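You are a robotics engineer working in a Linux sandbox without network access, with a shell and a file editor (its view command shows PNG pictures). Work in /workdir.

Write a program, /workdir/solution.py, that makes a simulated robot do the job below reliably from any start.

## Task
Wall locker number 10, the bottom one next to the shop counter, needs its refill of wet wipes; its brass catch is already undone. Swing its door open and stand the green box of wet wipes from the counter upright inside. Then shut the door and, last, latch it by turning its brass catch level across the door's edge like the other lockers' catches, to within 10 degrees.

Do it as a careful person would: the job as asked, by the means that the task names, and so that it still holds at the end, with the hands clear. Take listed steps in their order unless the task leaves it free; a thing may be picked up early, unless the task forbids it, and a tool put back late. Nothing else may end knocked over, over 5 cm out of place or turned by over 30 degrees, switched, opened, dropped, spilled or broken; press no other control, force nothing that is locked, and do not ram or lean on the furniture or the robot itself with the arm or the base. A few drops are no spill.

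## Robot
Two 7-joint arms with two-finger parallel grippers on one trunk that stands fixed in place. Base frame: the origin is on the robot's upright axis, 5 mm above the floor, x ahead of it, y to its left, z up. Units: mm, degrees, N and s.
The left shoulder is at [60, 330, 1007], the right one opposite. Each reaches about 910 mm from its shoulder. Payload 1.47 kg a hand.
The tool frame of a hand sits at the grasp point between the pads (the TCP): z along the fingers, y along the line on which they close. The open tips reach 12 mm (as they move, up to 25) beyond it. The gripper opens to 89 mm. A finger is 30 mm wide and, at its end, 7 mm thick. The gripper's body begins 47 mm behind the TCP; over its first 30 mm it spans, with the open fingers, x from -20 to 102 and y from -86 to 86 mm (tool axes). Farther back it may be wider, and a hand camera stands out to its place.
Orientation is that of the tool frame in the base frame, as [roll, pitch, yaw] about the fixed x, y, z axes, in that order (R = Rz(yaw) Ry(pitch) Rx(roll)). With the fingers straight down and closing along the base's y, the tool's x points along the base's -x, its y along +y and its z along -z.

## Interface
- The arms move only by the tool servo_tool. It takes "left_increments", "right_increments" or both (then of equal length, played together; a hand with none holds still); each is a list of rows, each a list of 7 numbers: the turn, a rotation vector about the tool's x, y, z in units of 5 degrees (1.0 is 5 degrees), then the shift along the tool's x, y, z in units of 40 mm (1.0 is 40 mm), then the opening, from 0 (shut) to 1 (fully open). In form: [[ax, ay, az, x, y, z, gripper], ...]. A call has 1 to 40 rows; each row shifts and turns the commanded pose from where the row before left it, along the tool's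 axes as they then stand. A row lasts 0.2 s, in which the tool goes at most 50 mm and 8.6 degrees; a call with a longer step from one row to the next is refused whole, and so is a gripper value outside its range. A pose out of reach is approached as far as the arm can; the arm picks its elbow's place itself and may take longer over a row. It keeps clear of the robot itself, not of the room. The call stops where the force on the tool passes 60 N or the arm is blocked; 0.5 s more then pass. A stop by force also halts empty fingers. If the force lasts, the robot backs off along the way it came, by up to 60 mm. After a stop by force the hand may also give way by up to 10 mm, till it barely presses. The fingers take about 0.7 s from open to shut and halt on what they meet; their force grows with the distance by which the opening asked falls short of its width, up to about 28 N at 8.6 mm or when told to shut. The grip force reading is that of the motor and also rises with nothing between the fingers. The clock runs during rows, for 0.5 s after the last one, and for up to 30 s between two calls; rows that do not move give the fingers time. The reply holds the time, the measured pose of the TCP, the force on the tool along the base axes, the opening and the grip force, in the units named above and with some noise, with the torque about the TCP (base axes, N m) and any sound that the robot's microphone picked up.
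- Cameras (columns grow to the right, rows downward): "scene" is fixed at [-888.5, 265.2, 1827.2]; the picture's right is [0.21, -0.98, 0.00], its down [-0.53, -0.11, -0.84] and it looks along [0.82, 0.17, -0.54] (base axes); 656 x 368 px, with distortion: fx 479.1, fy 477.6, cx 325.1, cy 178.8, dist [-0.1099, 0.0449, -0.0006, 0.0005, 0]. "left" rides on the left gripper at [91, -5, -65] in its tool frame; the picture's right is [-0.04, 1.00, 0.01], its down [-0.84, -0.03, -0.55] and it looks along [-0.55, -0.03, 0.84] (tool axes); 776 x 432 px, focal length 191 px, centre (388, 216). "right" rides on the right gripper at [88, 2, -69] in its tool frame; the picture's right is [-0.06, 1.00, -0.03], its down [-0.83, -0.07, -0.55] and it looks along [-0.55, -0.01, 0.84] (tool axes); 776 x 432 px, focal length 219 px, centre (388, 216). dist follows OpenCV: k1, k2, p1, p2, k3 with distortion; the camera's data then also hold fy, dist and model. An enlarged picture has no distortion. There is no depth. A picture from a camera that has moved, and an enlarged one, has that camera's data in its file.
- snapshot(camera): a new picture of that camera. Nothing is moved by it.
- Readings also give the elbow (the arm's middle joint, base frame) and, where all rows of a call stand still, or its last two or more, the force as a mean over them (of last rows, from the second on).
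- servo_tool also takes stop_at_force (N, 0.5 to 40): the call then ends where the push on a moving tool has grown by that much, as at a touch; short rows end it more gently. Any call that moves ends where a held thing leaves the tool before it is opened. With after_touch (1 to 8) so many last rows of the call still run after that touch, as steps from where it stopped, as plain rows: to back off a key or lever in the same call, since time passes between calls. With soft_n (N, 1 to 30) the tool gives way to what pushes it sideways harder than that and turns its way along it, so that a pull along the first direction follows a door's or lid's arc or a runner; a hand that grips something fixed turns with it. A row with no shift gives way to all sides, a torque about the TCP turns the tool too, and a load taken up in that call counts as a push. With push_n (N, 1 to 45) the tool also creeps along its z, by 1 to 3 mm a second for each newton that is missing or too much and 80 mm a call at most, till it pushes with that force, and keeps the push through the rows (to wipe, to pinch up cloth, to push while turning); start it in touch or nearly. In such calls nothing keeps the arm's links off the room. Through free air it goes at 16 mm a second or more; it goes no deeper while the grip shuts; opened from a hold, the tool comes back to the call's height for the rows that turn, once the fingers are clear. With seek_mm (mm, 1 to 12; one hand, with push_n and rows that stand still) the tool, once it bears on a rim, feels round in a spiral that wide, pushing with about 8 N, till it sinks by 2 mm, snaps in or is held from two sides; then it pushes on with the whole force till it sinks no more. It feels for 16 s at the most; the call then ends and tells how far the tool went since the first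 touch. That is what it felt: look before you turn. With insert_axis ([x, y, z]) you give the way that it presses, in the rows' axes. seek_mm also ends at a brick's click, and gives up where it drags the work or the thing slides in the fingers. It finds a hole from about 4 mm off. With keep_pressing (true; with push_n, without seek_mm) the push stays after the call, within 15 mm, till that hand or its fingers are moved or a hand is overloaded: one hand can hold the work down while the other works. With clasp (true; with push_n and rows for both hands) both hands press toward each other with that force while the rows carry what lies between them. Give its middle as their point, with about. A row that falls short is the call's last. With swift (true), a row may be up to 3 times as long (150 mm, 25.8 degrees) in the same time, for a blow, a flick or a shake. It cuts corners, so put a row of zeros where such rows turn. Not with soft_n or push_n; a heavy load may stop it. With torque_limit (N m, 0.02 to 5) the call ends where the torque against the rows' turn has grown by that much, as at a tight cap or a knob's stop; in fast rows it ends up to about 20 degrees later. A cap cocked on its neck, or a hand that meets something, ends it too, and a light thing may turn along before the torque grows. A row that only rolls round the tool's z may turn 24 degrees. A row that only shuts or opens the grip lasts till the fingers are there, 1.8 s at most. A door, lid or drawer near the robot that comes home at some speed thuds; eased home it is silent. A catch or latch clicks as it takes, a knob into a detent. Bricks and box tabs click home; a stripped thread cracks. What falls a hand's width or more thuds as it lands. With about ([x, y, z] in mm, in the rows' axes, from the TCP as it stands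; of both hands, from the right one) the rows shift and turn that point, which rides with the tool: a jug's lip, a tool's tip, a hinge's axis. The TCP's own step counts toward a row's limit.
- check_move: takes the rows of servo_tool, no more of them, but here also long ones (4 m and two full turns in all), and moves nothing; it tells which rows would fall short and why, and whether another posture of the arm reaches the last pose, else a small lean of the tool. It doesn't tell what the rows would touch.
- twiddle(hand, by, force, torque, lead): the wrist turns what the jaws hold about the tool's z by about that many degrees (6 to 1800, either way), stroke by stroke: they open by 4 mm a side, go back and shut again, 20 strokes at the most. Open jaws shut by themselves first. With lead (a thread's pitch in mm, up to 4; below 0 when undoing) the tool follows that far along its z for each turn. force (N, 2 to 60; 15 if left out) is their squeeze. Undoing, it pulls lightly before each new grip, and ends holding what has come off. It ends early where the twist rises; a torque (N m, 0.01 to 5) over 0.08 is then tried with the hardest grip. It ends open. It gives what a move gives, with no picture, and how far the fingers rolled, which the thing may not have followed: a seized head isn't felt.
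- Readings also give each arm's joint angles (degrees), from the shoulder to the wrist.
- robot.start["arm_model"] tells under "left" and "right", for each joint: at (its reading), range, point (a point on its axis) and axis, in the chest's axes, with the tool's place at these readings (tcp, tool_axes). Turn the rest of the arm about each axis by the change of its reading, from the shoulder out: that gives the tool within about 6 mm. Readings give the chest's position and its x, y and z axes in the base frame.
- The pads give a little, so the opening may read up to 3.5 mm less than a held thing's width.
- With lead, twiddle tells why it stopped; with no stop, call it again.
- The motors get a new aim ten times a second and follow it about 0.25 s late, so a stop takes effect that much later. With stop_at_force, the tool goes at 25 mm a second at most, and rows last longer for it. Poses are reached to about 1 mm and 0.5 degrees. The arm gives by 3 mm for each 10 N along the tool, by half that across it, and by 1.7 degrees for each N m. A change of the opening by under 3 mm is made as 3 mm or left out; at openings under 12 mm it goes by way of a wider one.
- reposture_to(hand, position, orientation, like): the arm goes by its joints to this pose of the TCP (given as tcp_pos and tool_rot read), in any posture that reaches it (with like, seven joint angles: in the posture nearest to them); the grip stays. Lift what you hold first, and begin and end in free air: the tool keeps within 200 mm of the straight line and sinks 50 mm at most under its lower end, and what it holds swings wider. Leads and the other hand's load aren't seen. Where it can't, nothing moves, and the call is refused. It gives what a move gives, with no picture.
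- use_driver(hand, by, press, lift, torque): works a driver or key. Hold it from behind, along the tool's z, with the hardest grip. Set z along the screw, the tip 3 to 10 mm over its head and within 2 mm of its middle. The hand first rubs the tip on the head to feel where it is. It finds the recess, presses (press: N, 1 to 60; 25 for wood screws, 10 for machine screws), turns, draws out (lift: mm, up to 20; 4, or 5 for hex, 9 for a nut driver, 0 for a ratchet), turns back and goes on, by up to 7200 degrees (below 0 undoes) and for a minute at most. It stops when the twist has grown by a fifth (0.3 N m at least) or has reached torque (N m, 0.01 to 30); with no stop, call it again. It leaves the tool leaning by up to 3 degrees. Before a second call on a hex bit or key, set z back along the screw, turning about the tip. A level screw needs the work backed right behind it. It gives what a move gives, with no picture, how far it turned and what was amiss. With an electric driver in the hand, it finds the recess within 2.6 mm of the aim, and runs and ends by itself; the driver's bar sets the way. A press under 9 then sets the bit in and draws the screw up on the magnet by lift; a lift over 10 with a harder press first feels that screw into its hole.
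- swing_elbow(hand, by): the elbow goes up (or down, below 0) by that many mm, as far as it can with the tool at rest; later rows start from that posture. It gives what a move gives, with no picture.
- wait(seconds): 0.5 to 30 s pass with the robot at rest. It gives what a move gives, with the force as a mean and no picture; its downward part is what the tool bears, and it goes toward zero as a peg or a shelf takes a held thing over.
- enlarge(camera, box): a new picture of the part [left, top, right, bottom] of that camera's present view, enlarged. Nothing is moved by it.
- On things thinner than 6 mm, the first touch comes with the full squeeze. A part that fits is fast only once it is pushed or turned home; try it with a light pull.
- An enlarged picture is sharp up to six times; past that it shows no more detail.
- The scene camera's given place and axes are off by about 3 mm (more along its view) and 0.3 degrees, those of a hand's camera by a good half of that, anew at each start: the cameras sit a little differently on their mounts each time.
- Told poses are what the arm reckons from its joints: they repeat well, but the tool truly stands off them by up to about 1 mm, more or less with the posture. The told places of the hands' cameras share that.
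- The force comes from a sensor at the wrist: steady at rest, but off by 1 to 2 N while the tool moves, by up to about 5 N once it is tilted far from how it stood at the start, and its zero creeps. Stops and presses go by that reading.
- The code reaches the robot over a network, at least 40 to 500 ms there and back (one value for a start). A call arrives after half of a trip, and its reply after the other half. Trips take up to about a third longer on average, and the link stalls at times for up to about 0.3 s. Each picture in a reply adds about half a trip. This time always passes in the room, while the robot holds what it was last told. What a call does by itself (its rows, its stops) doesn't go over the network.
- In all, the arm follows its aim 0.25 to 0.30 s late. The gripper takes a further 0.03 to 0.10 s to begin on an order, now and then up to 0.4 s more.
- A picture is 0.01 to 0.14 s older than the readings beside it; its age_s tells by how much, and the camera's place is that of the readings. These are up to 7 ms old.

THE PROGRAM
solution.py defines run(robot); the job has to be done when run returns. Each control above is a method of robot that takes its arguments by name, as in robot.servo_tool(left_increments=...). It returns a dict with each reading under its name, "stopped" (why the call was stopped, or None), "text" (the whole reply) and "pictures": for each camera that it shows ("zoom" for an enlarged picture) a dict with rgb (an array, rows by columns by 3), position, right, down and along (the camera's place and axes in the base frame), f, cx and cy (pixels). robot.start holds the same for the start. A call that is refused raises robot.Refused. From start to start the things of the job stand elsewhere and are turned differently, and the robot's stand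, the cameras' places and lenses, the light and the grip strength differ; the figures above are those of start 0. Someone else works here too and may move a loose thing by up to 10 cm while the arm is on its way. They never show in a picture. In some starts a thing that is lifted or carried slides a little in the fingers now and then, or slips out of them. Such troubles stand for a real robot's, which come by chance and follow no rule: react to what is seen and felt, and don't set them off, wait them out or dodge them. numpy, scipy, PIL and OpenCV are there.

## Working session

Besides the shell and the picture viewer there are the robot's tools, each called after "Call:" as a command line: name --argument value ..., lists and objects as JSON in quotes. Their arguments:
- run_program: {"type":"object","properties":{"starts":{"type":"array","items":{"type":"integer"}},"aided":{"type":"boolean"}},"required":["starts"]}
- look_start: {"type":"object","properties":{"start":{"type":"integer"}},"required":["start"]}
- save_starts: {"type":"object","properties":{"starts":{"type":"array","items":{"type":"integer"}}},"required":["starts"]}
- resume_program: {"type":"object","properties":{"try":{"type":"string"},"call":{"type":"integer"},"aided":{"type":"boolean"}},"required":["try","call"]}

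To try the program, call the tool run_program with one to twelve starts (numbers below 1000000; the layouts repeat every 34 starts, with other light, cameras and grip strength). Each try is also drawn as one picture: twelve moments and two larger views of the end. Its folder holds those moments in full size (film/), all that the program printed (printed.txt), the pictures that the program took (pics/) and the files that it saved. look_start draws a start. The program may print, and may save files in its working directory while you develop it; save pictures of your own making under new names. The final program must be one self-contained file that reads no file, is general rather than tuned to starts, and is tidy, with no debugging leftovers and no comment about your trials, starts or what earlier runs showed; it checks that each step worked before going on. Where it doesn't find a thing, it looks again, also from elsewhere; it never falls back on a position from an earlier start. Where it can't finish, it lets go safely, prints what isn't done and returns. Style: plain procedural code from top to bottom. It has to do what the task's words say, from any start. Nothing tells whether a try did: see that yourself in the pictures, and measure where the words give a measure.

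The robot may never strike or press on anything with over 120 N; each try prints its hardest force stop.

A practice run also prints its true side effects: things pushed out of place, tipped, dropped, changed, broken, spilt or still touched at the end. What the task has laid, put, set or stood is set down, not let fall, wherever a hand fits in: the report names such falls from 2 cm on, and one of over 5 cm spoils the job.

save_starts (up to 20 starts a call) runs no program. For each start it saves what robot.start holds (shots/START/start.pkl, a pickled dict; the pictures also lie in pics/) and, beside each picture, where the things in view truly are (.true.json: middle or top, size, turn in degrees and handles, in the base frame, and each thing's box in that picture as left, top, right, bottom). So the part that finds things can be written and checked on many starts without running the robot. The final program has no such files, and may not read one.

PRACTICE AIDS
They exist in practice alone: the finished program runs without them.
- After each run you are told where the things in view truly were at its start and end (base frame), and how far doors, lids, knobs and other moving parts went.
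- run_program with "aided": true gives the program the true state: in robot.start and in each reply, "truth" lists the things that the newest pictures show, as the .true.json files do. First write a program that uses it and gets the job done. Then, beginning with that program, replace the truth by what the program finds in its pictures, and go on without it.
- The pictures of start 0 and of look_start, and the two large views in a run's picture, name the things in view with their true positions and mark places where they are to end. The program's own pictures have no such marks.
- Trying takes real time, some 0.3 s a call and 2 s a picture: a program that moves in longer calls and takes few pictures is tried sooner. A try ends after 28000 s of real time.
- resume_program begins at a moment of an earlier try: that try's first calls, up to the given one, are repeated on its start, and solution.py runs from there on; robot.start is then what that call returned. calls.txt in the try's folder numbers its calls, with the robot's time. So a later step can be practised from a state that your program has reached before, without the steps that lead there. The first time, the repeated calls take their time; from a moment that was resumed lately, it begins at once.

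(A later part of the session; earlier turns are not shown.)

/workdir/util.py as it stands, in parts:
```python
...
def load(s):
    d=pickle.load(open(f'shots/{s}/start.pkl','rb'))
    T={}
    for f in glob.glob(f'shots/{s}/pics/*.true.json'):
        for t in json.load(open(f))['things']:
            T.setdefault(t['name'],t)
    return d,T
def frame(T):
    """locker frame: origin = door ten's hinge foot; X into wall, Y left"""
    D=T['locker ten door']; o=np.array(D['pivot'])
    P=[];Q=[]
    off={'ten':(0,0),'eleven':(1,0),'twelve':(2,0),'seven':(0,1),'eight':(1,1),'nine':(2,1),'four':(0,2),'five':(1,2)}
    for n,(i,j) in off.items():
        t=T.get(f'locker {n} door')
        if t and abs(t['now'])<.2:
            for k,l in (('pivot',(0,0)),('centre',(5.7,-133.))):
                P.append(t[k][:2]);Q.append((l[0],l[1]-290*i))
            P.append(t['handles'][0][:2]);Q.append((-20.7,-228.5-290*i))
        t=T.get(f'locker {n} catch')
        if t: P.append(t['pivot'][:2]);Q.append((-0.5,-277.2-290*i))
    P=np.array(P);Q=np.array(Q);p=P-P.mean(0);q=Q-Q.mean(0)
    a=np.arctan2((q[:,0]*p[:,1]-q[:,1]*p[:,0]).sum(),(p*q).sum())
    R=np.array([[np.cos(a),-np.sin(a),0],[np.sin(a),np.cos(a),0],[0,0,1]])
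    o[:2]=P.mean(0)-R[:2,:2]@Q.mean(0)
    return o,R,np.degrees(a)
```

```bash
cd /workdir; mkdir -p dev; cat > dev/base.py <<'E'
import numpy as np, cv2, pickle, time
from scipy.spatial.transform import Rotation as Rot
np.set_printoptions(precision=1,suppress=True,linewidth=200)
def rotz(a):
    a=np.radians(a);return np.array([[np.cos(a),-np.sin(a),0],[np.sin(a),np.cos(a),0],[0,0,1]])
def frame(T):
    D=T['locker ten door']; o=np.array(D['pivot'])
    P=[];Q=[]
    off={'ten':(0,0),'eleven':(1,0),'twelve':(2,0),'seven':(0,1),'eight':(1,1),'nine':(2,1),'four':(0,2),'five':(1,2)}
    for n,(i,j) in off.items():
        t=T.get(f'locker {n} door')
        if t and abs(t['now'])<.2:
            for k,l in (('pivot',(0,0)),('centre',(5.5,-133.))):
                P.append(t[k][:2]);Q.append((l[0],l[1]-290*i))
            P.append(t['handles'][0][:2]);Q.append((-20.6,-228.2-290*i))
        t=T.get(f'locker {n} catch')
        if t: P.append(t['pivot'][:2]);Q.append((-0.7,-277.2-290*i))
    P=np.array(P);Q=np.array(Q);p=P-P.mean(0);q=Q-Q.mean(0)
    a=np.arctan2((q[:,0]*p[:,1]-q[:,1]*p[:,0]).sum(),(p*q).sum())
    R=rotz(np.degrees(a))
    o[:2]=P.mean(0)-R[:2,:2]@Q.mean(0)
    return o,R,np.degrees(a)
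def fk(m,q):
    R=np.eye(3);t=np.array([0,0,1007.1]);P=[];A=[]
    for i in range(7):
        p=np.array(m['point'][i]);a=np.array(m['axis'][i]);a=a/np.linalg.norm(a)
        P.append(R@p+t);A.append(R@a)
        r=Rot.from_rotvec(a*np.radians(q[i]-m['at'][i])).as_matrix()
        t=t+R@(p-r@p);R=R@r
    return R@np.array(m['tcp'])+t,R@np.array(m['tool_axes']).T,np.array(P),np.array(A)
def ik(m,p,R,q,n=200):
    q=np.array(q,float);rg=np.array(m['range'])
    for i in range(n):
        pp,RR,P,A=fk(m,q)
        e=np.r_[(p-pp)/300,Rot.from_matrix(R@RR.T).as_rotvec()]
        if np.linalg.norm(e)<1e-4: return q,True
        J=np.r_[np.cross(A,pp-P).T/300,A.T]
        dq=J.T@np.linalg.solve(J@J.T+1e-3*np.eye(6),e)
        dq*=min(1,.2/abs(dq).max());q=np.clip(q+np.degrees(dq),rg[:,0]+1,rg[:,1]-1)
    return q,False
def aim(az,pitch,roll):
    """roll 0: camera up"""
    az,pitch=np.radians([az,pitch])
    z=np.array([np.cos(az)*np.cos(pitch),np.sin(az)*np.cos(pitch),-np.sin(pitch)])
    x=np.array([np.cos(az)*np.sin(pitch),np.sin(az)*np.sin(pitch),np.cos(pitch)])
    return np.c_[x,np.cross(z,x),z]@rotz(roll)
class Bot:
    def __init__(s,robot,fr=None):
        s.r=robot;s.last=dict(robot.start);s.n=0;s.log=[]
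        s.o,s.R,s.a=fr or frame({t['name']:t for t in robot.start['truth']})
        s.g={'left':1,'right':1}
    def pose(s,h):
        return s.R.T@(np.array(s.last[h+'_tcp_pos'])-s.o),s.R.T@Rot.from_euler('xyz',s.last[h+'_tool_rot'],degrees=True).as_matrix()
    def up(s,r,h=None,tag=''):
        s.last.update(r);s.log.append({k:v for k,v in r.items() if k not in('pictures',)});pickle.dump(s.log,open('log.pkl','wb'))
        if h: print(tag,h,'t',r['t'],s.pose(h)[0],'q',r[h+'_joint angles'],'F',s.R.T@r[h+'_wrist_force'],'T',r[h+'_torque'],'w',r[h+'_gripper_width'],r[h+'_grip_force'],r['stopped'],list(r.get('pictures',{})),[l for l in r['text'].split('\n') if not l.startswith(('left_','right_','t:','chest'))])
        return r
    def rows(s,h,poses,g,step=30,ang=7):
        p0,R0=s.pose(h);rows=[]
        for p,R in poses:
            p=np.array(p,float);w=Rot.from_matrix(R0.T@R).as_rotvec()
            n=int(max(1,np.ceil(np.linalg.norm(p-p0)/step),np.ceil(np.degrees(np.linalg.norm(w))/ang)))
            for i in range(n):
                Ri=R0@Rot.from_rotvec(w*i/n).as_matrix()
                rows.append([*(np.degrees(w)/n/5),*(Ri.T@(p-p0)/n/40),g])
            p0,R0=p,R
        return [[float(x) for x in r] for r in rows]
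    def path(s,h,poses,g=None,step=30,ang=7,chunk=40,**k):
        if g is not None:s.g[h]=g
        rows=s.rows(h,poses,s.g[h],step,ang)
        for i in range(0,len(rows),chunk):
            r=s.up(s.r.servo_tool(**{h+'_increments':rows[i:i+chunk]},**k),h,'mv')
            if r['stopped']:break
        return r
    def go(s,h,p,R,**k): return s.path(h,[(p,R)],**k)
    def grip(s,h,g,n=1):
        s.g[h]=g;return s.up(s.r.servo_tool(**{h+'_increments':[[0,0,0,0,0,0,g]]*n}),h,'grip')
    def rep(s,h,p,R,like=None):
        k={} if like is None else {'like':[float(x) for x in like]}
        return s.up(s.r.reposture_to(hand=h,position=(s.o+s.R@p).tolist(),orientation=Rot.from_matrix(s.R@R).as_euler('xyz',degrees=True).tolist(),**k),h,'rep')
    def pic(s,cam,box=None):
        r=s.r.snapshot(camera=cam) if box is None else s.r.enlarge(camera=cam,box=[int(b) for b in box])
        p=r['pictures'][cam if box is None else 'zoom']
        pickle.dump((p,s.o,s.R,{k:v for k,v in s.last.items() if k!='pictures'},r.get('truth')),open(f'p{s.n:02d}.pkl','wb'));print('pic',s.n,cam,box,p['rgb'].shape,p['f'],p['cx'],p['cy']);s.n+=1
        return p
    def proj(s,c,P):
        d=s.o+s.R@P-c['position'];z=d@c['along'];return np.array([c['cx']+c['f']*(d@c['right'])/z,c['cy']+c['f']*(d@c['down'])/z])
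    def zoom(s,cam,c,P,k):
        u=s.proj(c,np.array(P,float));H,W=c['rgb'].shape[:2];w,h=W/k,H/k
        l=np.clip(u[0]-w/2,0,W-w);t=np.clip(u[1]-h/2,0,H-h)
        return s.pic(cam,[l,t,l+w,t+h])
E
cat > dev/e1.py <<'E'
def run(robot):
    b=Bot(robot);M=robot.start['arm_model']
    import os;print(os.getcwd(),os.cpu_count())
    t=time.time();x=0
    for i in range(3000000):x+=i
    print('speed',time.time()-t)
    h='right'
    c=b.pic('scene')
    b.zoom('scene',c,b.pose('left')[0]+[0,0,100],3)
    b.zoom('scene',c,[-10,-260,100],6)
    p=np.array([-170,-380,170.]);R=aim(30,30,180)
    q,ok=ik(M[h],b.o+b.R@p,b.R@R,b.last[h+'_joint angles']);print(q,ok)
    b.go(h,p,R,chunk=3)
    c=b.pic(h)
    p=np.array([-120,-300,130.]);R=aim(15,0,90)
    q,ok=ik(M[h],b.o+b.R@p,b.R@R,b.last[h+'_joint angles']);print(q,ok)
    r=b.rep(h,p,R,q);print(r['text'])
    c=b.pic(h)
    b.zoom(h,c,[-16,-277,130],5)
    b.zoom(h,c,[-20,-228,50],5)
    c=b.pic('scene')
    b.zoom('scene',c,b.pose(h)[0]+[-100,0,0],3)
    p=np.array([-70,-280,110.]);R=aim(15,0,0)
    b.go(h,p,R,chunk=5)
    c=b.pic(h)
    b.zoom(h,c,[-16,-277,130],4)
    b.zoom(h,c,[-20,-228,50],5)
    c=b.pic('scene')
    b.zoom('scene',c,b.pose(h)[0]+[-100,0,0],3)
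    print(robot.check_move(right_increments=[[0,0,0,0,0,10,1]]))
E
cat dev/base.py dev/e1.py > solution.py; python3 -c "
from solution import *
import util
d,T=util.load(3);o,R0,a=frame(T);m=d['arm_model']['right'];q=d['right_joint angles']
for p,R in [([-170,-380,170.],aim(30,30,180)),([-120,-300,130.],aim(15,0,90)),([-70,-280,110.],aim(15,0,0))]:
    q,ok=ik(m,o+R0@p,R0@R,q);print(q,ok,(fk(m,q)[2]-o)@R0)
t=time.time();x=0
def f():
    x=0
    for i in range(3000000):x+=i
f()
print('speed',time.time()-t)
"
```

```text
[  42.   -11.1    2.2  119.1  -29.4   14.  -146.9] True [[-631.9 -753.4  -26.9]
 [-631.9 -753.4  -26.9]
 [-677.5 -786.4  260.6]
 [-637.  -754.5  270.7]
 [-361.8 -538.8  238.3]
 [-361.8 -538.8  238.3]
 [-282.3 -444.9  244.9]]
[  38.3    9.4   18.4  106.5 -123.1   43.6 -141.6] True [[-631.9 -753.4  -26.9]
 [-631.9 -753.4  -26.9]
 [-591.4 -727.8  262.2]
 [-558.6 -687.7  254. ]
 [-342.9 -421.4  177.2]
 [-342.9 -421.4  177.2]
 [-264.7 -338.8  130.1]]
[ 104.4   61.2  -91.4   80.9 -124.4   -5.6 -174. ] True [[-631.9 -753.4  -26.9]
 [-631.9 -753.4  -26.9]
 [-669.  -499.4  114.4]
 [-617.  -492.5  115.5]
 [-310.4 -336.2  185.5]
 [-310.4 -336.2  185.5]
 [-214.7 -318.7  110. ]]
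speed 0.0767052173614502
```

Call:
run_program --starts '[3]' --aided true

```text
start 3: the program ran to its end; ended at 21 s after 23 calls; force stops 0; side effects: none; picture: runs/005_start3/film.png
truly, at the start (base frame, mm): locker ten door middle [628.0, 354.0, 1145.0], turned to 0.0 degrees (shut 0.0, open 88.0); wet wipes box middle [497.0, 645.0, 941.0], turned 13.0 degrees; locker ten catch middle [629.0, 209.0, 1173.0], turned to 90.0 degrees (shut 0.0, open 90.0); locker eight door middle [659.0, 66.0, 1385.0], turned to 0.0 degrees (shut 0.0, open 88.0); locker eleven door middle [659.0, 66.0, 1145.0], turned to 0.0 degrees (shut 0.0, open 88.0); locker eleven catch middle [659.0, -70.0, 1164.0], turned to -0.0 degrees (shut 0.0, open 90.0); locker eight catch middle [659.0, -70.0, 1404.0], turned to -0.0 degrees (shut 0.0, open 90.0); locker seven catch middle [629.0, 218.0, 1404.0], turned to -0.0 degrees (shut 0.0, open 90.0); locker seven door middle [628.0, 354.0, 1385.0], turned to 0.0 degrees (shut 0.0, open 88.0)
truly, at the end (base frame, mm): locker ten door middle [628.0, 354.0, 1145.0], turned to 0.0 degrees (shut 0.0, open 88.0); wet wipes box middle [497.0, 645.0, 941.0], turned 13.0 degrees; locker ten catch middle [629.0, 209.0, 1173.0], turned to 90.0 degrees (shut 0.0, open 90.0); locker eleven door middle [659.0, 66.0, 1145.0], turned to 0.0 degrees (shut 0.0, open 88.0); locker seven catch middle [629.0, 218.0, 1404.0], turned to -0.0 degrees (shut 0.0, open 90.0); locker eleven catch middle [659.0, -70.0, 1164.0], turned to -0.0 degrees (shut 0.0, open 90.0); locker eight door middle [659.0, 66.0, 1385.0], turned to 0.0 degrees (shut 0.0, open 88.0); locker seven door middle [628.0, 354.0, 1385.0], turned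 to 0.0 degrees (shut 0.0, open 88.0); locker eight catch middle [659.0, -70.0, 1404.0], turned to -0.0 degrees (shut 0.0, open 90.0); locker twelve door middle [690.0, -222.0, 1145.0], turned to 0.0 degrees (shut 0.0, open 88.0)
truly, parts that move: locker ten door turns from 0 (shut) to 88 (open) degrees: 0 at the start, 0 to 0 on the way, 0 at the end; locker ten catch turns from 0 (shut) to 90 (open) degrees: 90 at the start, 90 to 90 on the way, 90 at the end; locker eight door turns from 0 (shut) to 88 (open) degrees: 0 at the start, 0 to 0 on the way, 0 at the end; locker eleven door turns from 0 (shut) to 88 (open) degrees: 0 at the start, 0 to 0 on the way, 0 at the end; locker eleven catch turns from 0 (shut) to 90 (open) degrees: -0 at the start, -0 to -0 on the way, -0 at the end; locker eight catch turns from 0 (shut) to 90 (open) degrees: -0 at the start, -0 to -0 on the way, -0 at the end; locker seven catch turns from 0 (shut) to 90 (open) degrees: -0 at the start, -0 to -0 on the way, -0 at the end; locker seven door turns from 0 (shut) to 88 (open) degrees: 0 at the start, 0 to 0 on the way, 0 at the end
3, 656, 3) 1172.8 203.9 328.1
{'stopped': None, 'text': 'right hand would fall short: row 1 (row 1: the arm is stretched; short by 315.0 mm and 0.0 degrees; no clear posture reaches the last pose from here)', 'right hand would fall short': 'row 1 (row 1: the arm is stretched; short by 315.0 mm and 0.0 degrees; no clear posture reaches the last pose from here)', 'truth': [{'name': 'locker ten door', 'centre': [628.0, 354.0, 1145.0], 'handles': [[612.0, 257.0, 1084.0]], 'moves': 'turns', 'axis': [0.0, 0.0, -1.0], 'pivot': [609.0, 486.0, 1034.0], 'now': 0.0, 'shut_open': [0.0, 88.0]}, {'name': 'wet wipes box', 'centre': [497.0, 645.0, 941.0], 'size': [126.0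, 70.0, 126.0], 'yaw': 13.0, 'tilt': 0, 'foot_top_z': [878.0, 1004.0]}, {'name': 'locker ten catch', 'centre': [629.0, 209.0, 1173.0], 'handles': [[621.0, 209.0, 1164.0]], 'moves': 'turns', 'axis': [0.99, 0.11, 0.0], 'pivot': [637.0, 210.0, 1164.0], 'now': 90.0, 'shut_open': [0.0, 90.0]}, {'name': 'locker eleven door', 'centre': [659.0, 66.0, 1145.0], 'handles': [[643.0, -31.0, 1084.0]], 'moves': 'turns', 'axis': [0.0, 0.0, -1.0], 'pivot': [640.0, 197.0, 1034.0], 'now': 0.0, 'shut_open': [0.0, 88.0]}, {'name': 'locker seven catch', 'centre': [629.0, 218.0, 1404.0], 'handles': [[621.0, 209.0, 1404.0]], 'moves': 'turns', 'axis': [0.99, 0.11, 0.0], 'pivot': [637.0, 210.0, 1404.0], 'now': -0.0, 'shut_open': [0.0, 90.0]}, {'name': 'locker eleven catch', 'centre': [659.0, -70.0, 1164.0], 'handles': [[652.0, -80.0, 1164.0]], 'moves': 'turns', 'axis': [0.99, 0.11, 0.0], 'pivot': [668.0, -78.0, 1164.0], 'now': -0.0, 'shut_open': [0.0, 90.0]}, {'name': 'locker eight door', 'centre': [659.0, 66.0, 1385.0], 'handles': [[643.0, -31.0, 1324.0]], 'moves': 'turns', 'axis': [0.0, 0.0, -1.0], 'pivot': [640.0, 197.0, 1274.0], 'now': 0.0, 'shut_open': [0.0, 88.0]}, {'name': 'locker seven door', 'centre': [628.0, 354.0, 1385.0], 'handles': [[612.0, 257.0, 1324.0]], 'moves': 'turns', 'axis': [0.0, 0.0, -1.0], 'pivot': [609.0, 486.0, 1274.0], 'now': 0.0, 'shut_open': [0.0, 88.0]}, {'name': 'locker eight catch', 'centre': [659.0, -70.0, 1404.0], 'handles': [[652.0, -80.0, 1404.0]], 'moves': 'turns', 'axis': [0.99, 0.11, 0.0], 'pivot': [668.0, -78.0, 1404.0], 'now': -0.0, 'shut_open': [0.0, 90.0]}, {'name': 'locker twelve door', 'centre': [690.0, -222.0, 1145.0], 'handles': [[674.0, -320.0, 1084.0]], 'moves': 'turns', 'axis': [0.0, 0.0, -1.0], 'pivot': [670.0, -91.0, 1034.0], 'now': 0.0, 'shut_open':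 [0.0, 88.0]}], 'pictures': {}}
```

```bash
cd /workdir/runs/005_start3; ls . pics film; cut -c1-330 printed.txt; cat calls.txt | cut -c1-200 | head -30
```

```text
.:
calls.txt
film
film.png
log.pkl
p00.pkl
p01.pkl
p02.pkl
p03.pkl
p04.pkl
p05.pkl
p06.pkl
p07.pkl
p08.pkl
p09.pkl
p10.pkl
p11.pkl
p12.pkl
p13.pkl
pics
printed.txt
solution.py

film:
00_0s.png
01_0s.png
02_0s.png
03_6s.png
04_11s.png
05_11s.png
06_12s.png
07_12s.png
08_18s.png
09_20s.png
10_20s.png
11_21s.png

pics:
000_left.json
000_left.png
000_right.json
000_right.png
000_scene.json
000_scene.png
001_scene.json
001_scene.png
002_zoom.json
002_zoom.png
003_zoom.json
003_zoom.png
009_right.json
009_right.png
011_right.json
011_right.png
012_zoom.json
012_zoom.png
014_zoom.json
014_zoom.png
015_scene.json
015_scene.png
016_zoom.json
016_zoom.png
021_right.json
021_right.png
022_zoom.json
022_zoom.png
023_zoom.json
023_zoom.png
024_scene.json
024_scene.png
025_zoom.json
025_zoom.png
/workdir/runs/005_start3 2
speed 0.0726320743560791
pic 0 scene None (368, 656, 3) 399.1 320.8 189.0
pic 1 scene [np.float64(355.0143329082568), np.float64(65.13712823704611), np.float64(573.6809995749235), np.float64(187.8037949037128)] (373, 656, 3) 1131.4 -97.1 374.4
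pic 2 scene [np.float64(244.9009085560206), np.float64(106.83237525734607), np.float64(354.23424188935394), np.float64(168.1657085906794)] (373, 656, 3) 2363.7 458.0 496.6
[  42.   -11.1    2.2  119.1  -29.4   14.  -146.9] True
mv right t 3.0 [-286.7 -408.9  219.3] q [47.2, -2.7, 8.4, 77.3, -9.5, 90.0, -135.3] F [ 0.2  0.2 -0.5] T [-0.03, -0.02, 0.0] w 88.9 0.1 None [] ["right joints allow a turn about the tool's z of: [310.0, -40.0]"]
mv right t 4.4 [-237.5 -396.6  198.3] q [46.0, -11.5, 6.6, 99.9, -15.3, 58.8, -143.2] F [ 0.3  0.8 -0.8] T [-0.08, -0.06, -0.04] w 88.9 0.0 None [] ["right joints allow a turn about the tool's z of: [360.0, -30.0]"]
mv right t 5.8 [-186.5 -383.8  178.1] q [43.7, -12.8, 3.4, 115.6, -23.8, 25.8, -148.0] F [ 0.5  1.3 -1.5] T [-0.04, -0.13, -0.08] w 88.9 0.0 None [] ["right joints allow a turn about the tool's z of: [360.0, -30.0]"]
mv right t 7.0 [-169.7 -380.3  170.5] q [41.9, -11.1, 2.4, 118.9, -28.2, 14.3, -148.0] F [ 0.7  0.9 -1.5] T [0.03, -0.13, -0.05] w 88.9 0.2 None [] ["right joints allow a turn about the tool's z of: [360.0, -30.0]"]
pic 3 right None (432, 776, 3) 189.7 388.0 216.0
[  38.     9.4   18.7  106.5 -123.1   43.6 -141.6] True
rep right t 10.4 [-119.9 -299.9  129.8] q [41.6, 9.3, 14.8, 106.4, -123.1, 43.3, -141.1] F [ 1.4  0.6 -0.6] T [0.04, -0.09, -0.01] w 88.9 0.0 None [] []
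t: 10.4
left_tcp_pos: [257.5, 295.6, 1274.1]
left_tool_rot: [-179.9, 0.0, 179.8]
left_wrist_force: [-0.2, -0.1, 0.1]
left_torque: [0.01, -0.03, 0.0]
left_gripper_width: 88.9
left_grip_force: 0.1
left_joint angles: [70.6, -43.1, -20.8, 92.6, -17.7, 127.2, -136.0]
left_elbow: [23.1, 491.1, 1254.1]
right_tcp_pos: [521.2, 175.0, 1163.8]
right_tool_rot: [-89.9, 0.0, -68.9]
right_wrist_force: [1.3, 0.7, -0.6]
right_torque: [0.04, -0.09, -0.01]
right_gripper_width: 88.9
right_grip_force: 0.0
right_joint angles: [41.6, 9.3, 14.8, 106.4, -123.1, 43.3, -141.1]
right_elbow: [124.0, -255.1, 1288.0]
chest position: [-0.2, -0.0, 1007.0]
chest axes: [[1.0, 0.0, 0.0], [0.0, 1.0, 0.0], [0.0, 0.0, 1.0]]
pic 4 right None (432, 776, 3) 189.7 388.0 216.0
pic 5 right [np.float64(326.3620350000498), np.float64(148.64052803248666), np.float64(481.5620350000498), np.float64(235.04052803248666)] (432, 776, 3) 941.8 311.0 337.7
pic 6 right [np.float64(398.78633016765775), np.float64(179.6257361654877), np.float64(553.9863301676578), np.float64(266.02573616548773)] (432, 776, 3) 941.8 -46.5 183.7
pic 7 scene None (368, 656, 3) 399.1 320.8 189.0
pic 8 scene [np.float64(274.9260375739076), np.float64(74.89050731594625), np.float64(493.5927042405742), np.float64(197.55717398261294)] (373, 656, 3) 1165.8 137.9 347.7
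mv right t 14.7 [-101.3 -292.1  122.8] q [43.0, 13.1, 12.6, 102.6, -124.0, 42.8, -175.5] F [ 1.5  0.5 -0.5] T [0.04, -0.08, -0.02] w 88.9 0.1 None [] ["right joints allow a turn about the tool's z of: [350.0, 0.0]"]
mv right t 16.8 [ -81.1 -285.   115.1] q [108.5, 50.1, -85.3, 89.5, -114.1, 3.4, -175.0] F [ 1.5  0.5 -0.7] T [0.04, -0.1, -0.02] w 88.9 0.0 None [] ["right joints allow a turn about the tool's z of: [360.0, -70.0]"]
mv right t 18.2 [ -70.1 -280.8  110.7] q [104.7, 60.3, -91.0, 81.8, -122.9, -4.7, -176.5] F [ 1.4  0.6 -0.7] T [0.04, -0.09, 0.0] w 88.9 0.2 None [] ["right joints allow a turn about the tool's z of: [360.0, -50.0]"]
pic 9 right None (432, 776, 3) 189.7 388.0 216.0
pic 10 right [np.float64(324.23314454335645), np.float64(149.00307756596197), np.float64(518.2331445433565), np.float64(257.003077565962)] (432, 776, 3) 758.6 256.0 268.0
pic 11 right [np.float64(292.50590710929816), np.float64(230.754053280478), np.float64(447.70590710929815), np.float64(317.154053280478)] (432, 776, 3) 941.8 479.9 -69.5
pic 12 scene None (368, 656, 3) 399.1 320.8 189.0
pic 13 scene [np.float64(252.9069789082019), np.float64(81.2283952663141), np.float64(471.5736455748686), np.float64(203.89506193298075)] (373, 656, 3) 1172.8 203.9 328.1
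{'stopped': None, 'text': 'right hand would fall short: row 1 (row 1: the arm is stretched; short by 315.0 mm and 0.0 degrees; no clear posture reaches the last pose from here)', 'right hand would fall short': 'row 1 (row 1: the arm is stretched; short by 315.0 mm and 0.0 degrees; no clear posture reaches the last pose from here
1 0.2 s snapshot
2 0.7 s enlarge
3 1.2 s enlarge
4 3.0 s servo_tool
5 4.4 s servo_tool
6 5.8 s servo_tool
7 7.0 s servo_tool
8 7.4 s snapshot
9 10.4 s reposture_to
10 10.7 s snapshot
11 11.2 s enlarge
12 11.7 s enlarge
13 12.1 s snapshot
14 12.6 s enlarge
15 14.7 s servo_tool
16 16.8 s servo_tool
17 18.2 s servo_tool
18 18.5 s snapshot
19 19.0 s enlarge
20 19.4 s enlarge
21 19.9 s snapshot
22 20.4 s enlarge
23 20.9 s check_move
```

View /workdir/runs/005_start3/film.png

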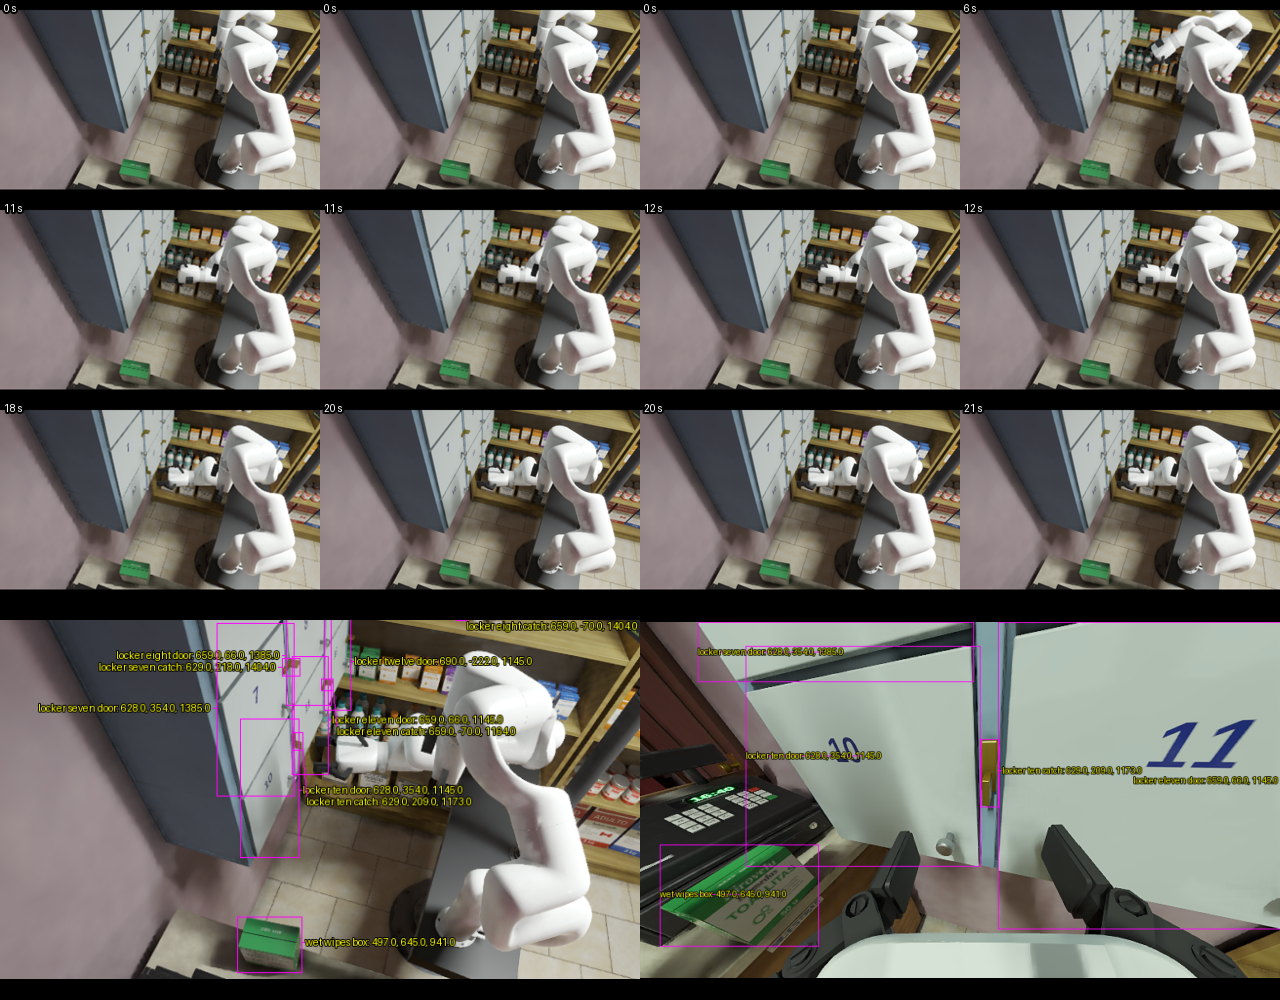

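```bash
cd /workdir; cat > sheet.py <<'E'
import sys
from PIL import Image
out=sys.argv[1];nc=int(sys.argv[2]);fs=sys.argv[3:]
ims=[Image.open(f).convert('RGB') for f in fs]
w=max(i.size[0] for i in ims);h=max(i.size[1] for i in ims)
S=Image.new('RGB',(w*nc,h*((len(ims)+nc-1)//nc)))
for k,i in enumerate(ims):S.paste(i,(k%nc*w,k//nc*h))
if S.size[0]>1600:S=S.resize((1600,S.size[1]*1600//S.size[0]),Image.LANCZOS)
S.save(out)
E
cd runs/005_start3/pics; python3 /workdir/sheet.py /workdir/pics/a.png 2 011_right.png 012_zoom.png 014_zoom.png 022_zoom.png 023_zoom.png 002_zoom.png 016_zoom.png 025_zoom.png
```

```text
(no output)
```

View /workdir/pics/a.png

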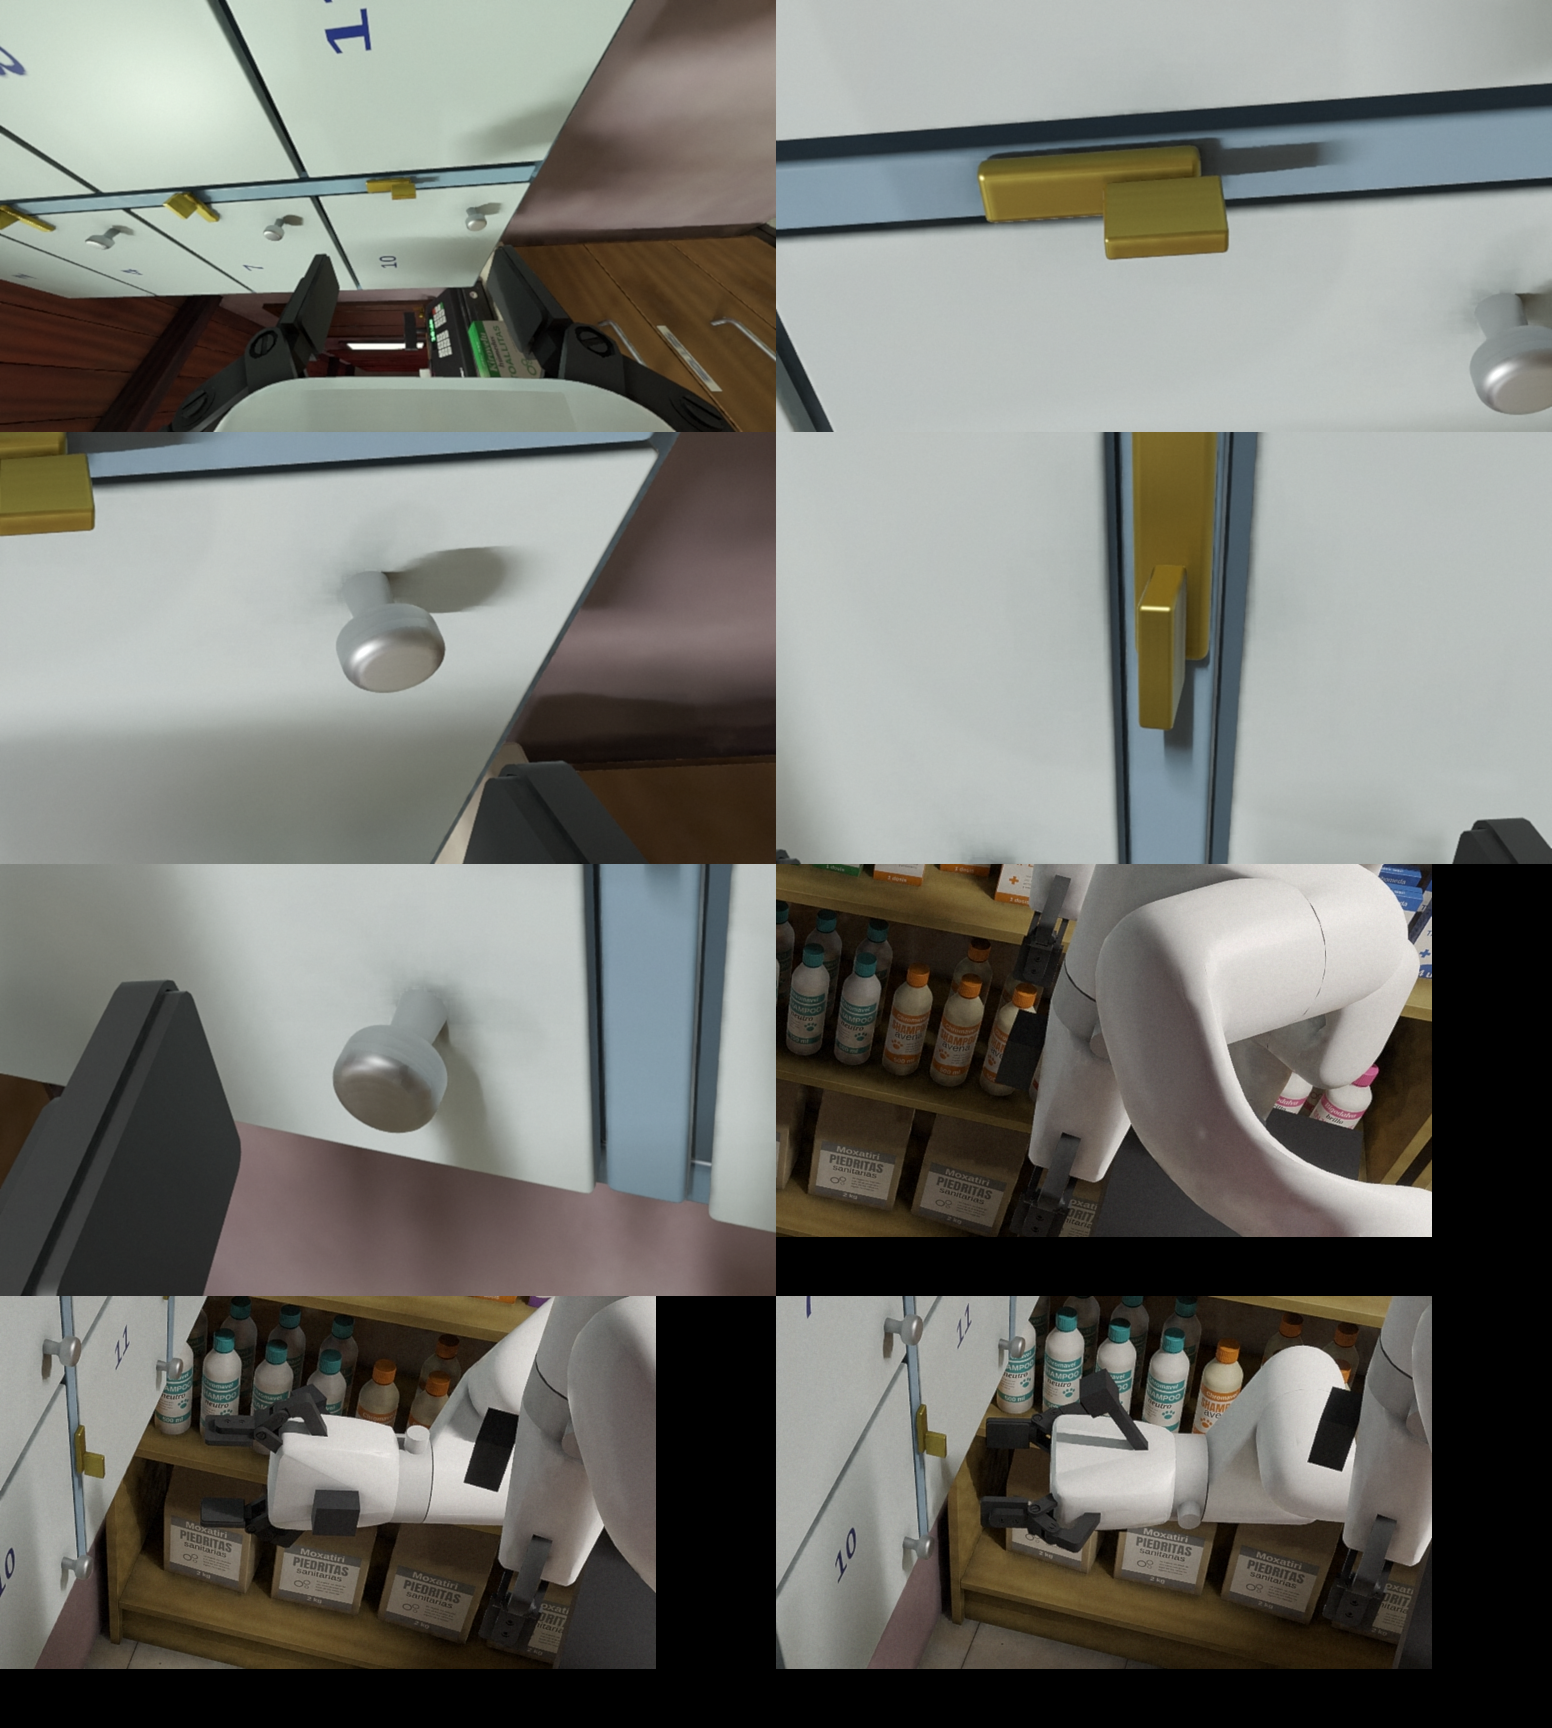

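```bash
cd /workdir; cat >> util.py <<'E'
import cv2
def project(c,P):
    d=P-c['position'];z=d@c['along'];zz=np.where(z>1,z,1);x=d@c['right']/zz;y=d@c['down']/zz
    if c.get('dist') is not None:
        k1,k2,p1,p2,k3=c['dist'];r=np.minimum(x*x+y*y,2.5);s=1+k1*r+k2*r*r+k3*r**3
        x,y=x*s+2*p1*x*y+p2*(r+2*x*x),y*s+p1*(r+2*y*y)+2*p2*x*y
    u=np.stack([c['cx']+c['f']*x,c['cy']+c.get('fy',c['f'])*y],-1)
    u[z<=1]=-1e4
    return u
def rect(c,o,R,org,eu,ev,W,H,s=1.,grid=50,off=-.5):
    u,v=np.meshgrid(np.arange(int(W*s))/s,np.arange(int(H*s))/s)
    org,eu,ev=map(lambda a:np.array(a,float),(org,eu,ev))
    P=org+u[...,None]*eu+v[...,None]*ev
    m=(project(c,o+P@R.T)+off).astype(np.float32)
    im=cv2.remap(np.ascontiguousarray(c['rgb']),m[...,0],m[...,1],cv2.INTER_CUBIC)
    if grid:
        a=org@np.abs(eu);b=org@np.abs(ev)
        for g in range(0,int(W),grid):
            im[::4,int(g*s)]=(255,0,0);cv2.putText(im,'%d'%(a+g*eu.sum()),(int(g*s)+1,10),0,.33,(255,255,0))
        for g in range(0,int(H),grid):
            im[int(g*s),::4]=(255,0,0);cv2.putText(im,'%d'%(b+g*ev.sum()),(1,int(g*s)-1),0,.33,(255,255,0))
    return im
def tile(ims,nc,f):
    h=max(i.shape[0] for i in ims);w=max(i.shape[1] for i in ims)
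    S=np.zeros((h*((len(ims)+nc-1)//nc),w*nc,3),np.uint8)
    for k,i in enumerate(ims):S[k//nc*h:k//nc*h+i.shape[0],k%nc*w:k%nc*w+i.shape[1]]=i
    cv2.imwrite(f,S[...,::-1])
E
python3 -c "
from util import *
ims=[]
for s in [0,7,21,25,30,33,16,27,5]:
    d,T=load(s);o,R,a=frame(T)
    ims.append(rect(d['pictures']['scene'],o,R,[-700,650,-156],[1,0,0],[0,-1,0],1000,600,.62,100))
tile(ims,3,'pics/a.png')
"
```

```text
(no output)
```

View /workdir/pics/a.png

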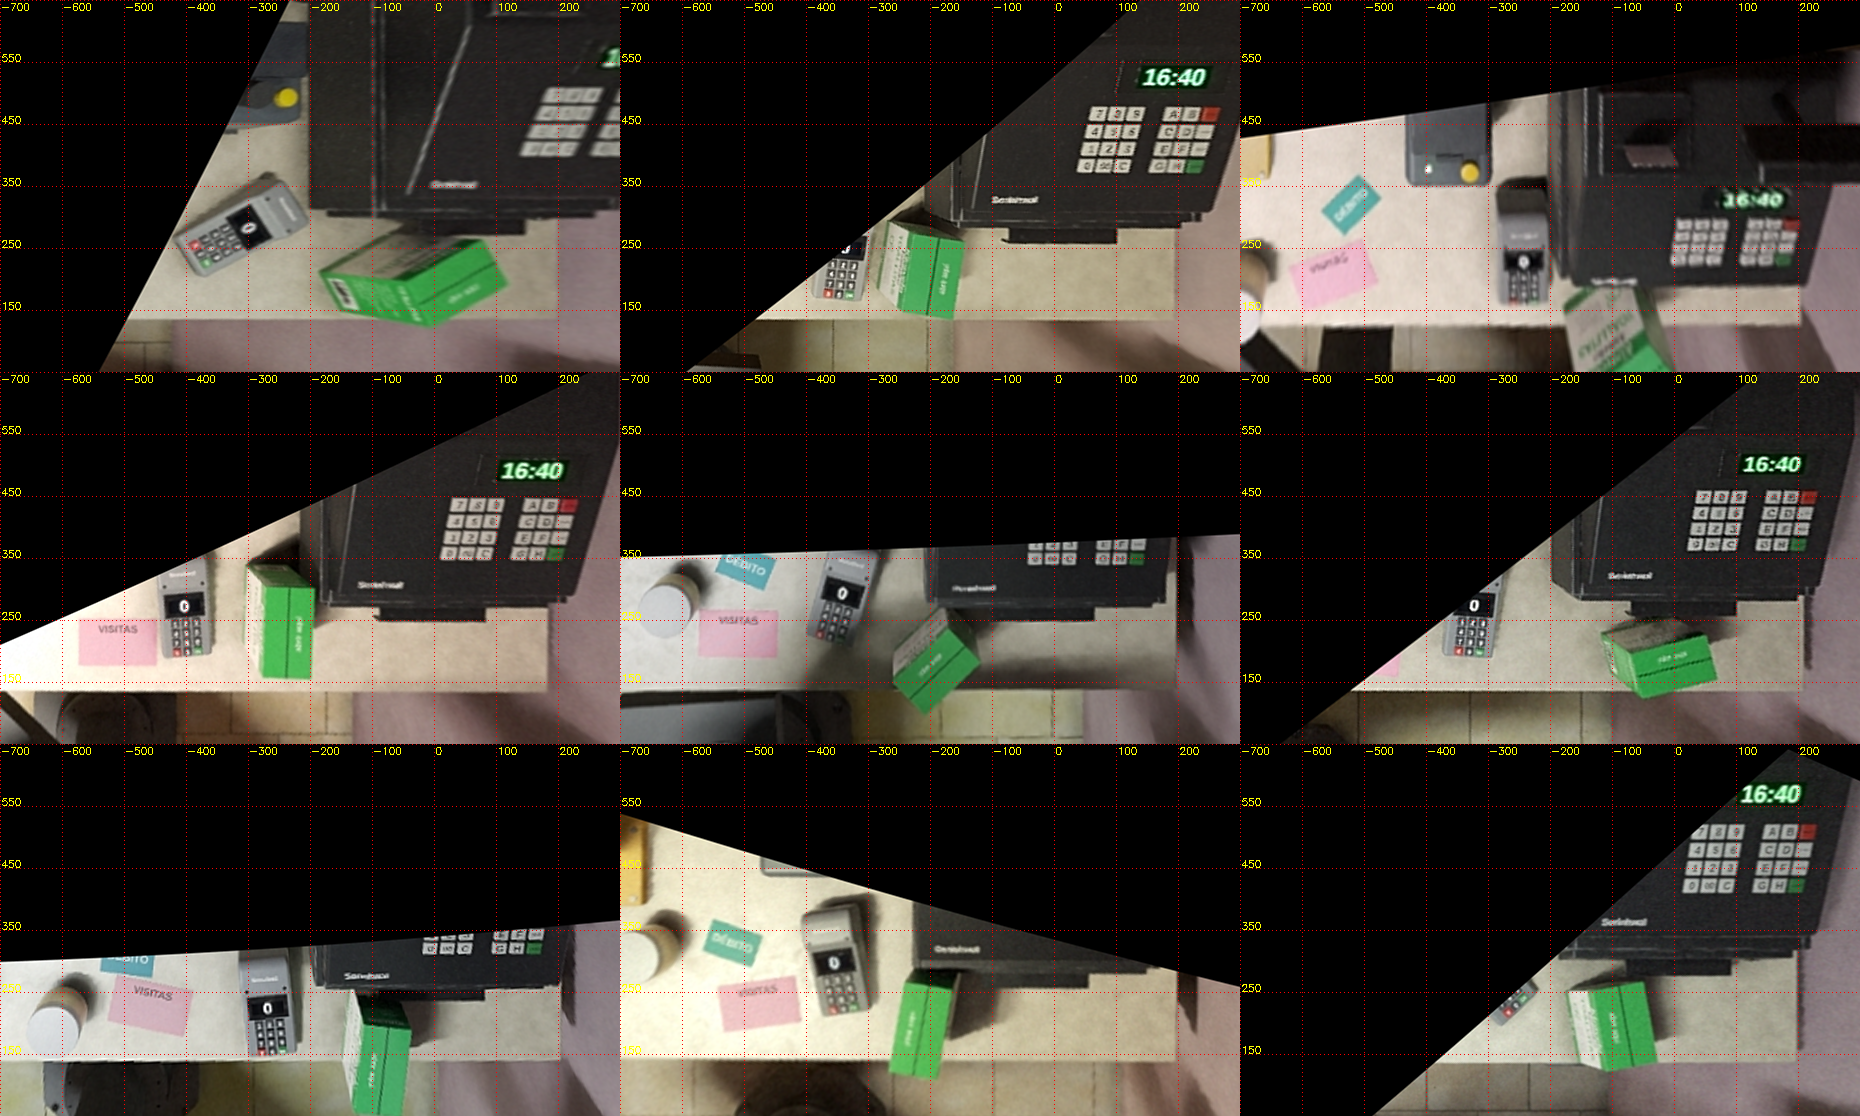

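```bash
cd /workdir; cat > dev/sph.py <<'E'
import sys;sys.path[:0]=['.','dev']
from util import *
from base import fk
def spheres(m,q,side):
    p,R,P,A=fk(m,q)
    S,U,E,W,F=P[1],P[2],P[3],P[5],P[6]
    n=lambda v:v/np.linalg.norm(v)
    u=n(U-S);e=n(E-U);s4=np.cross(u,e)
    f=A[4]*np.sign(A[4]@(W-E));B=W-342.5*f
    z=R[:,2];K=F-97*z;s6=np.cross(z,n(K-W))
    s2=A[1]
    out=[(S-[0,0,200],55),(S-[0,0,100],52),(S,55),(S+45*s2,55),(S+90*u+35*s2,55),(S+170*u,52),(S+235*u,50),(U,50),(E,52),(E+45*s4,50),
    (.45*E+.55*B+70*f+40*s4,50),(B+140*f+12*s4,50),(B+205*f,48),(B+270*f+35*s6,48),(W+50*s6,46),(W,50),((W+K)/2+10*z,52),(K,52),(K+50*z,46),(F,46)]
    return out,p,R
ims=[]
for s in [0,6,10,18,25,21]:
    d,T=load(s);c=d['pictures']['scene'];k=1.4
    im=cv2.resize(c['rgb'],None,fx=k,fy=k,interpolation=cv2.INTER_CUBIC)
    for h in('left','right'):
        sp,p,R=spheres(d['arm_model'][h],d[h+'_joint angles'],h)
        for i,(P,r) in enumerate(sp):
            u=project(c,P[None])[0]*k;cv2.circle(im,(int(u[0]),int(u[1])),int(k*r*c['f']/((P-c['position'])@c['along'])),(0,0,255) if i in(3,4) else (0,200,0) if i in (9,10) else (255,0,255) if i in (13,14) else (255,0,0),1)
    ims.append(im)
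tile(ims,2,'pics/a.png')
E
python3 dev/sph.py
```

```text
(no output)
```

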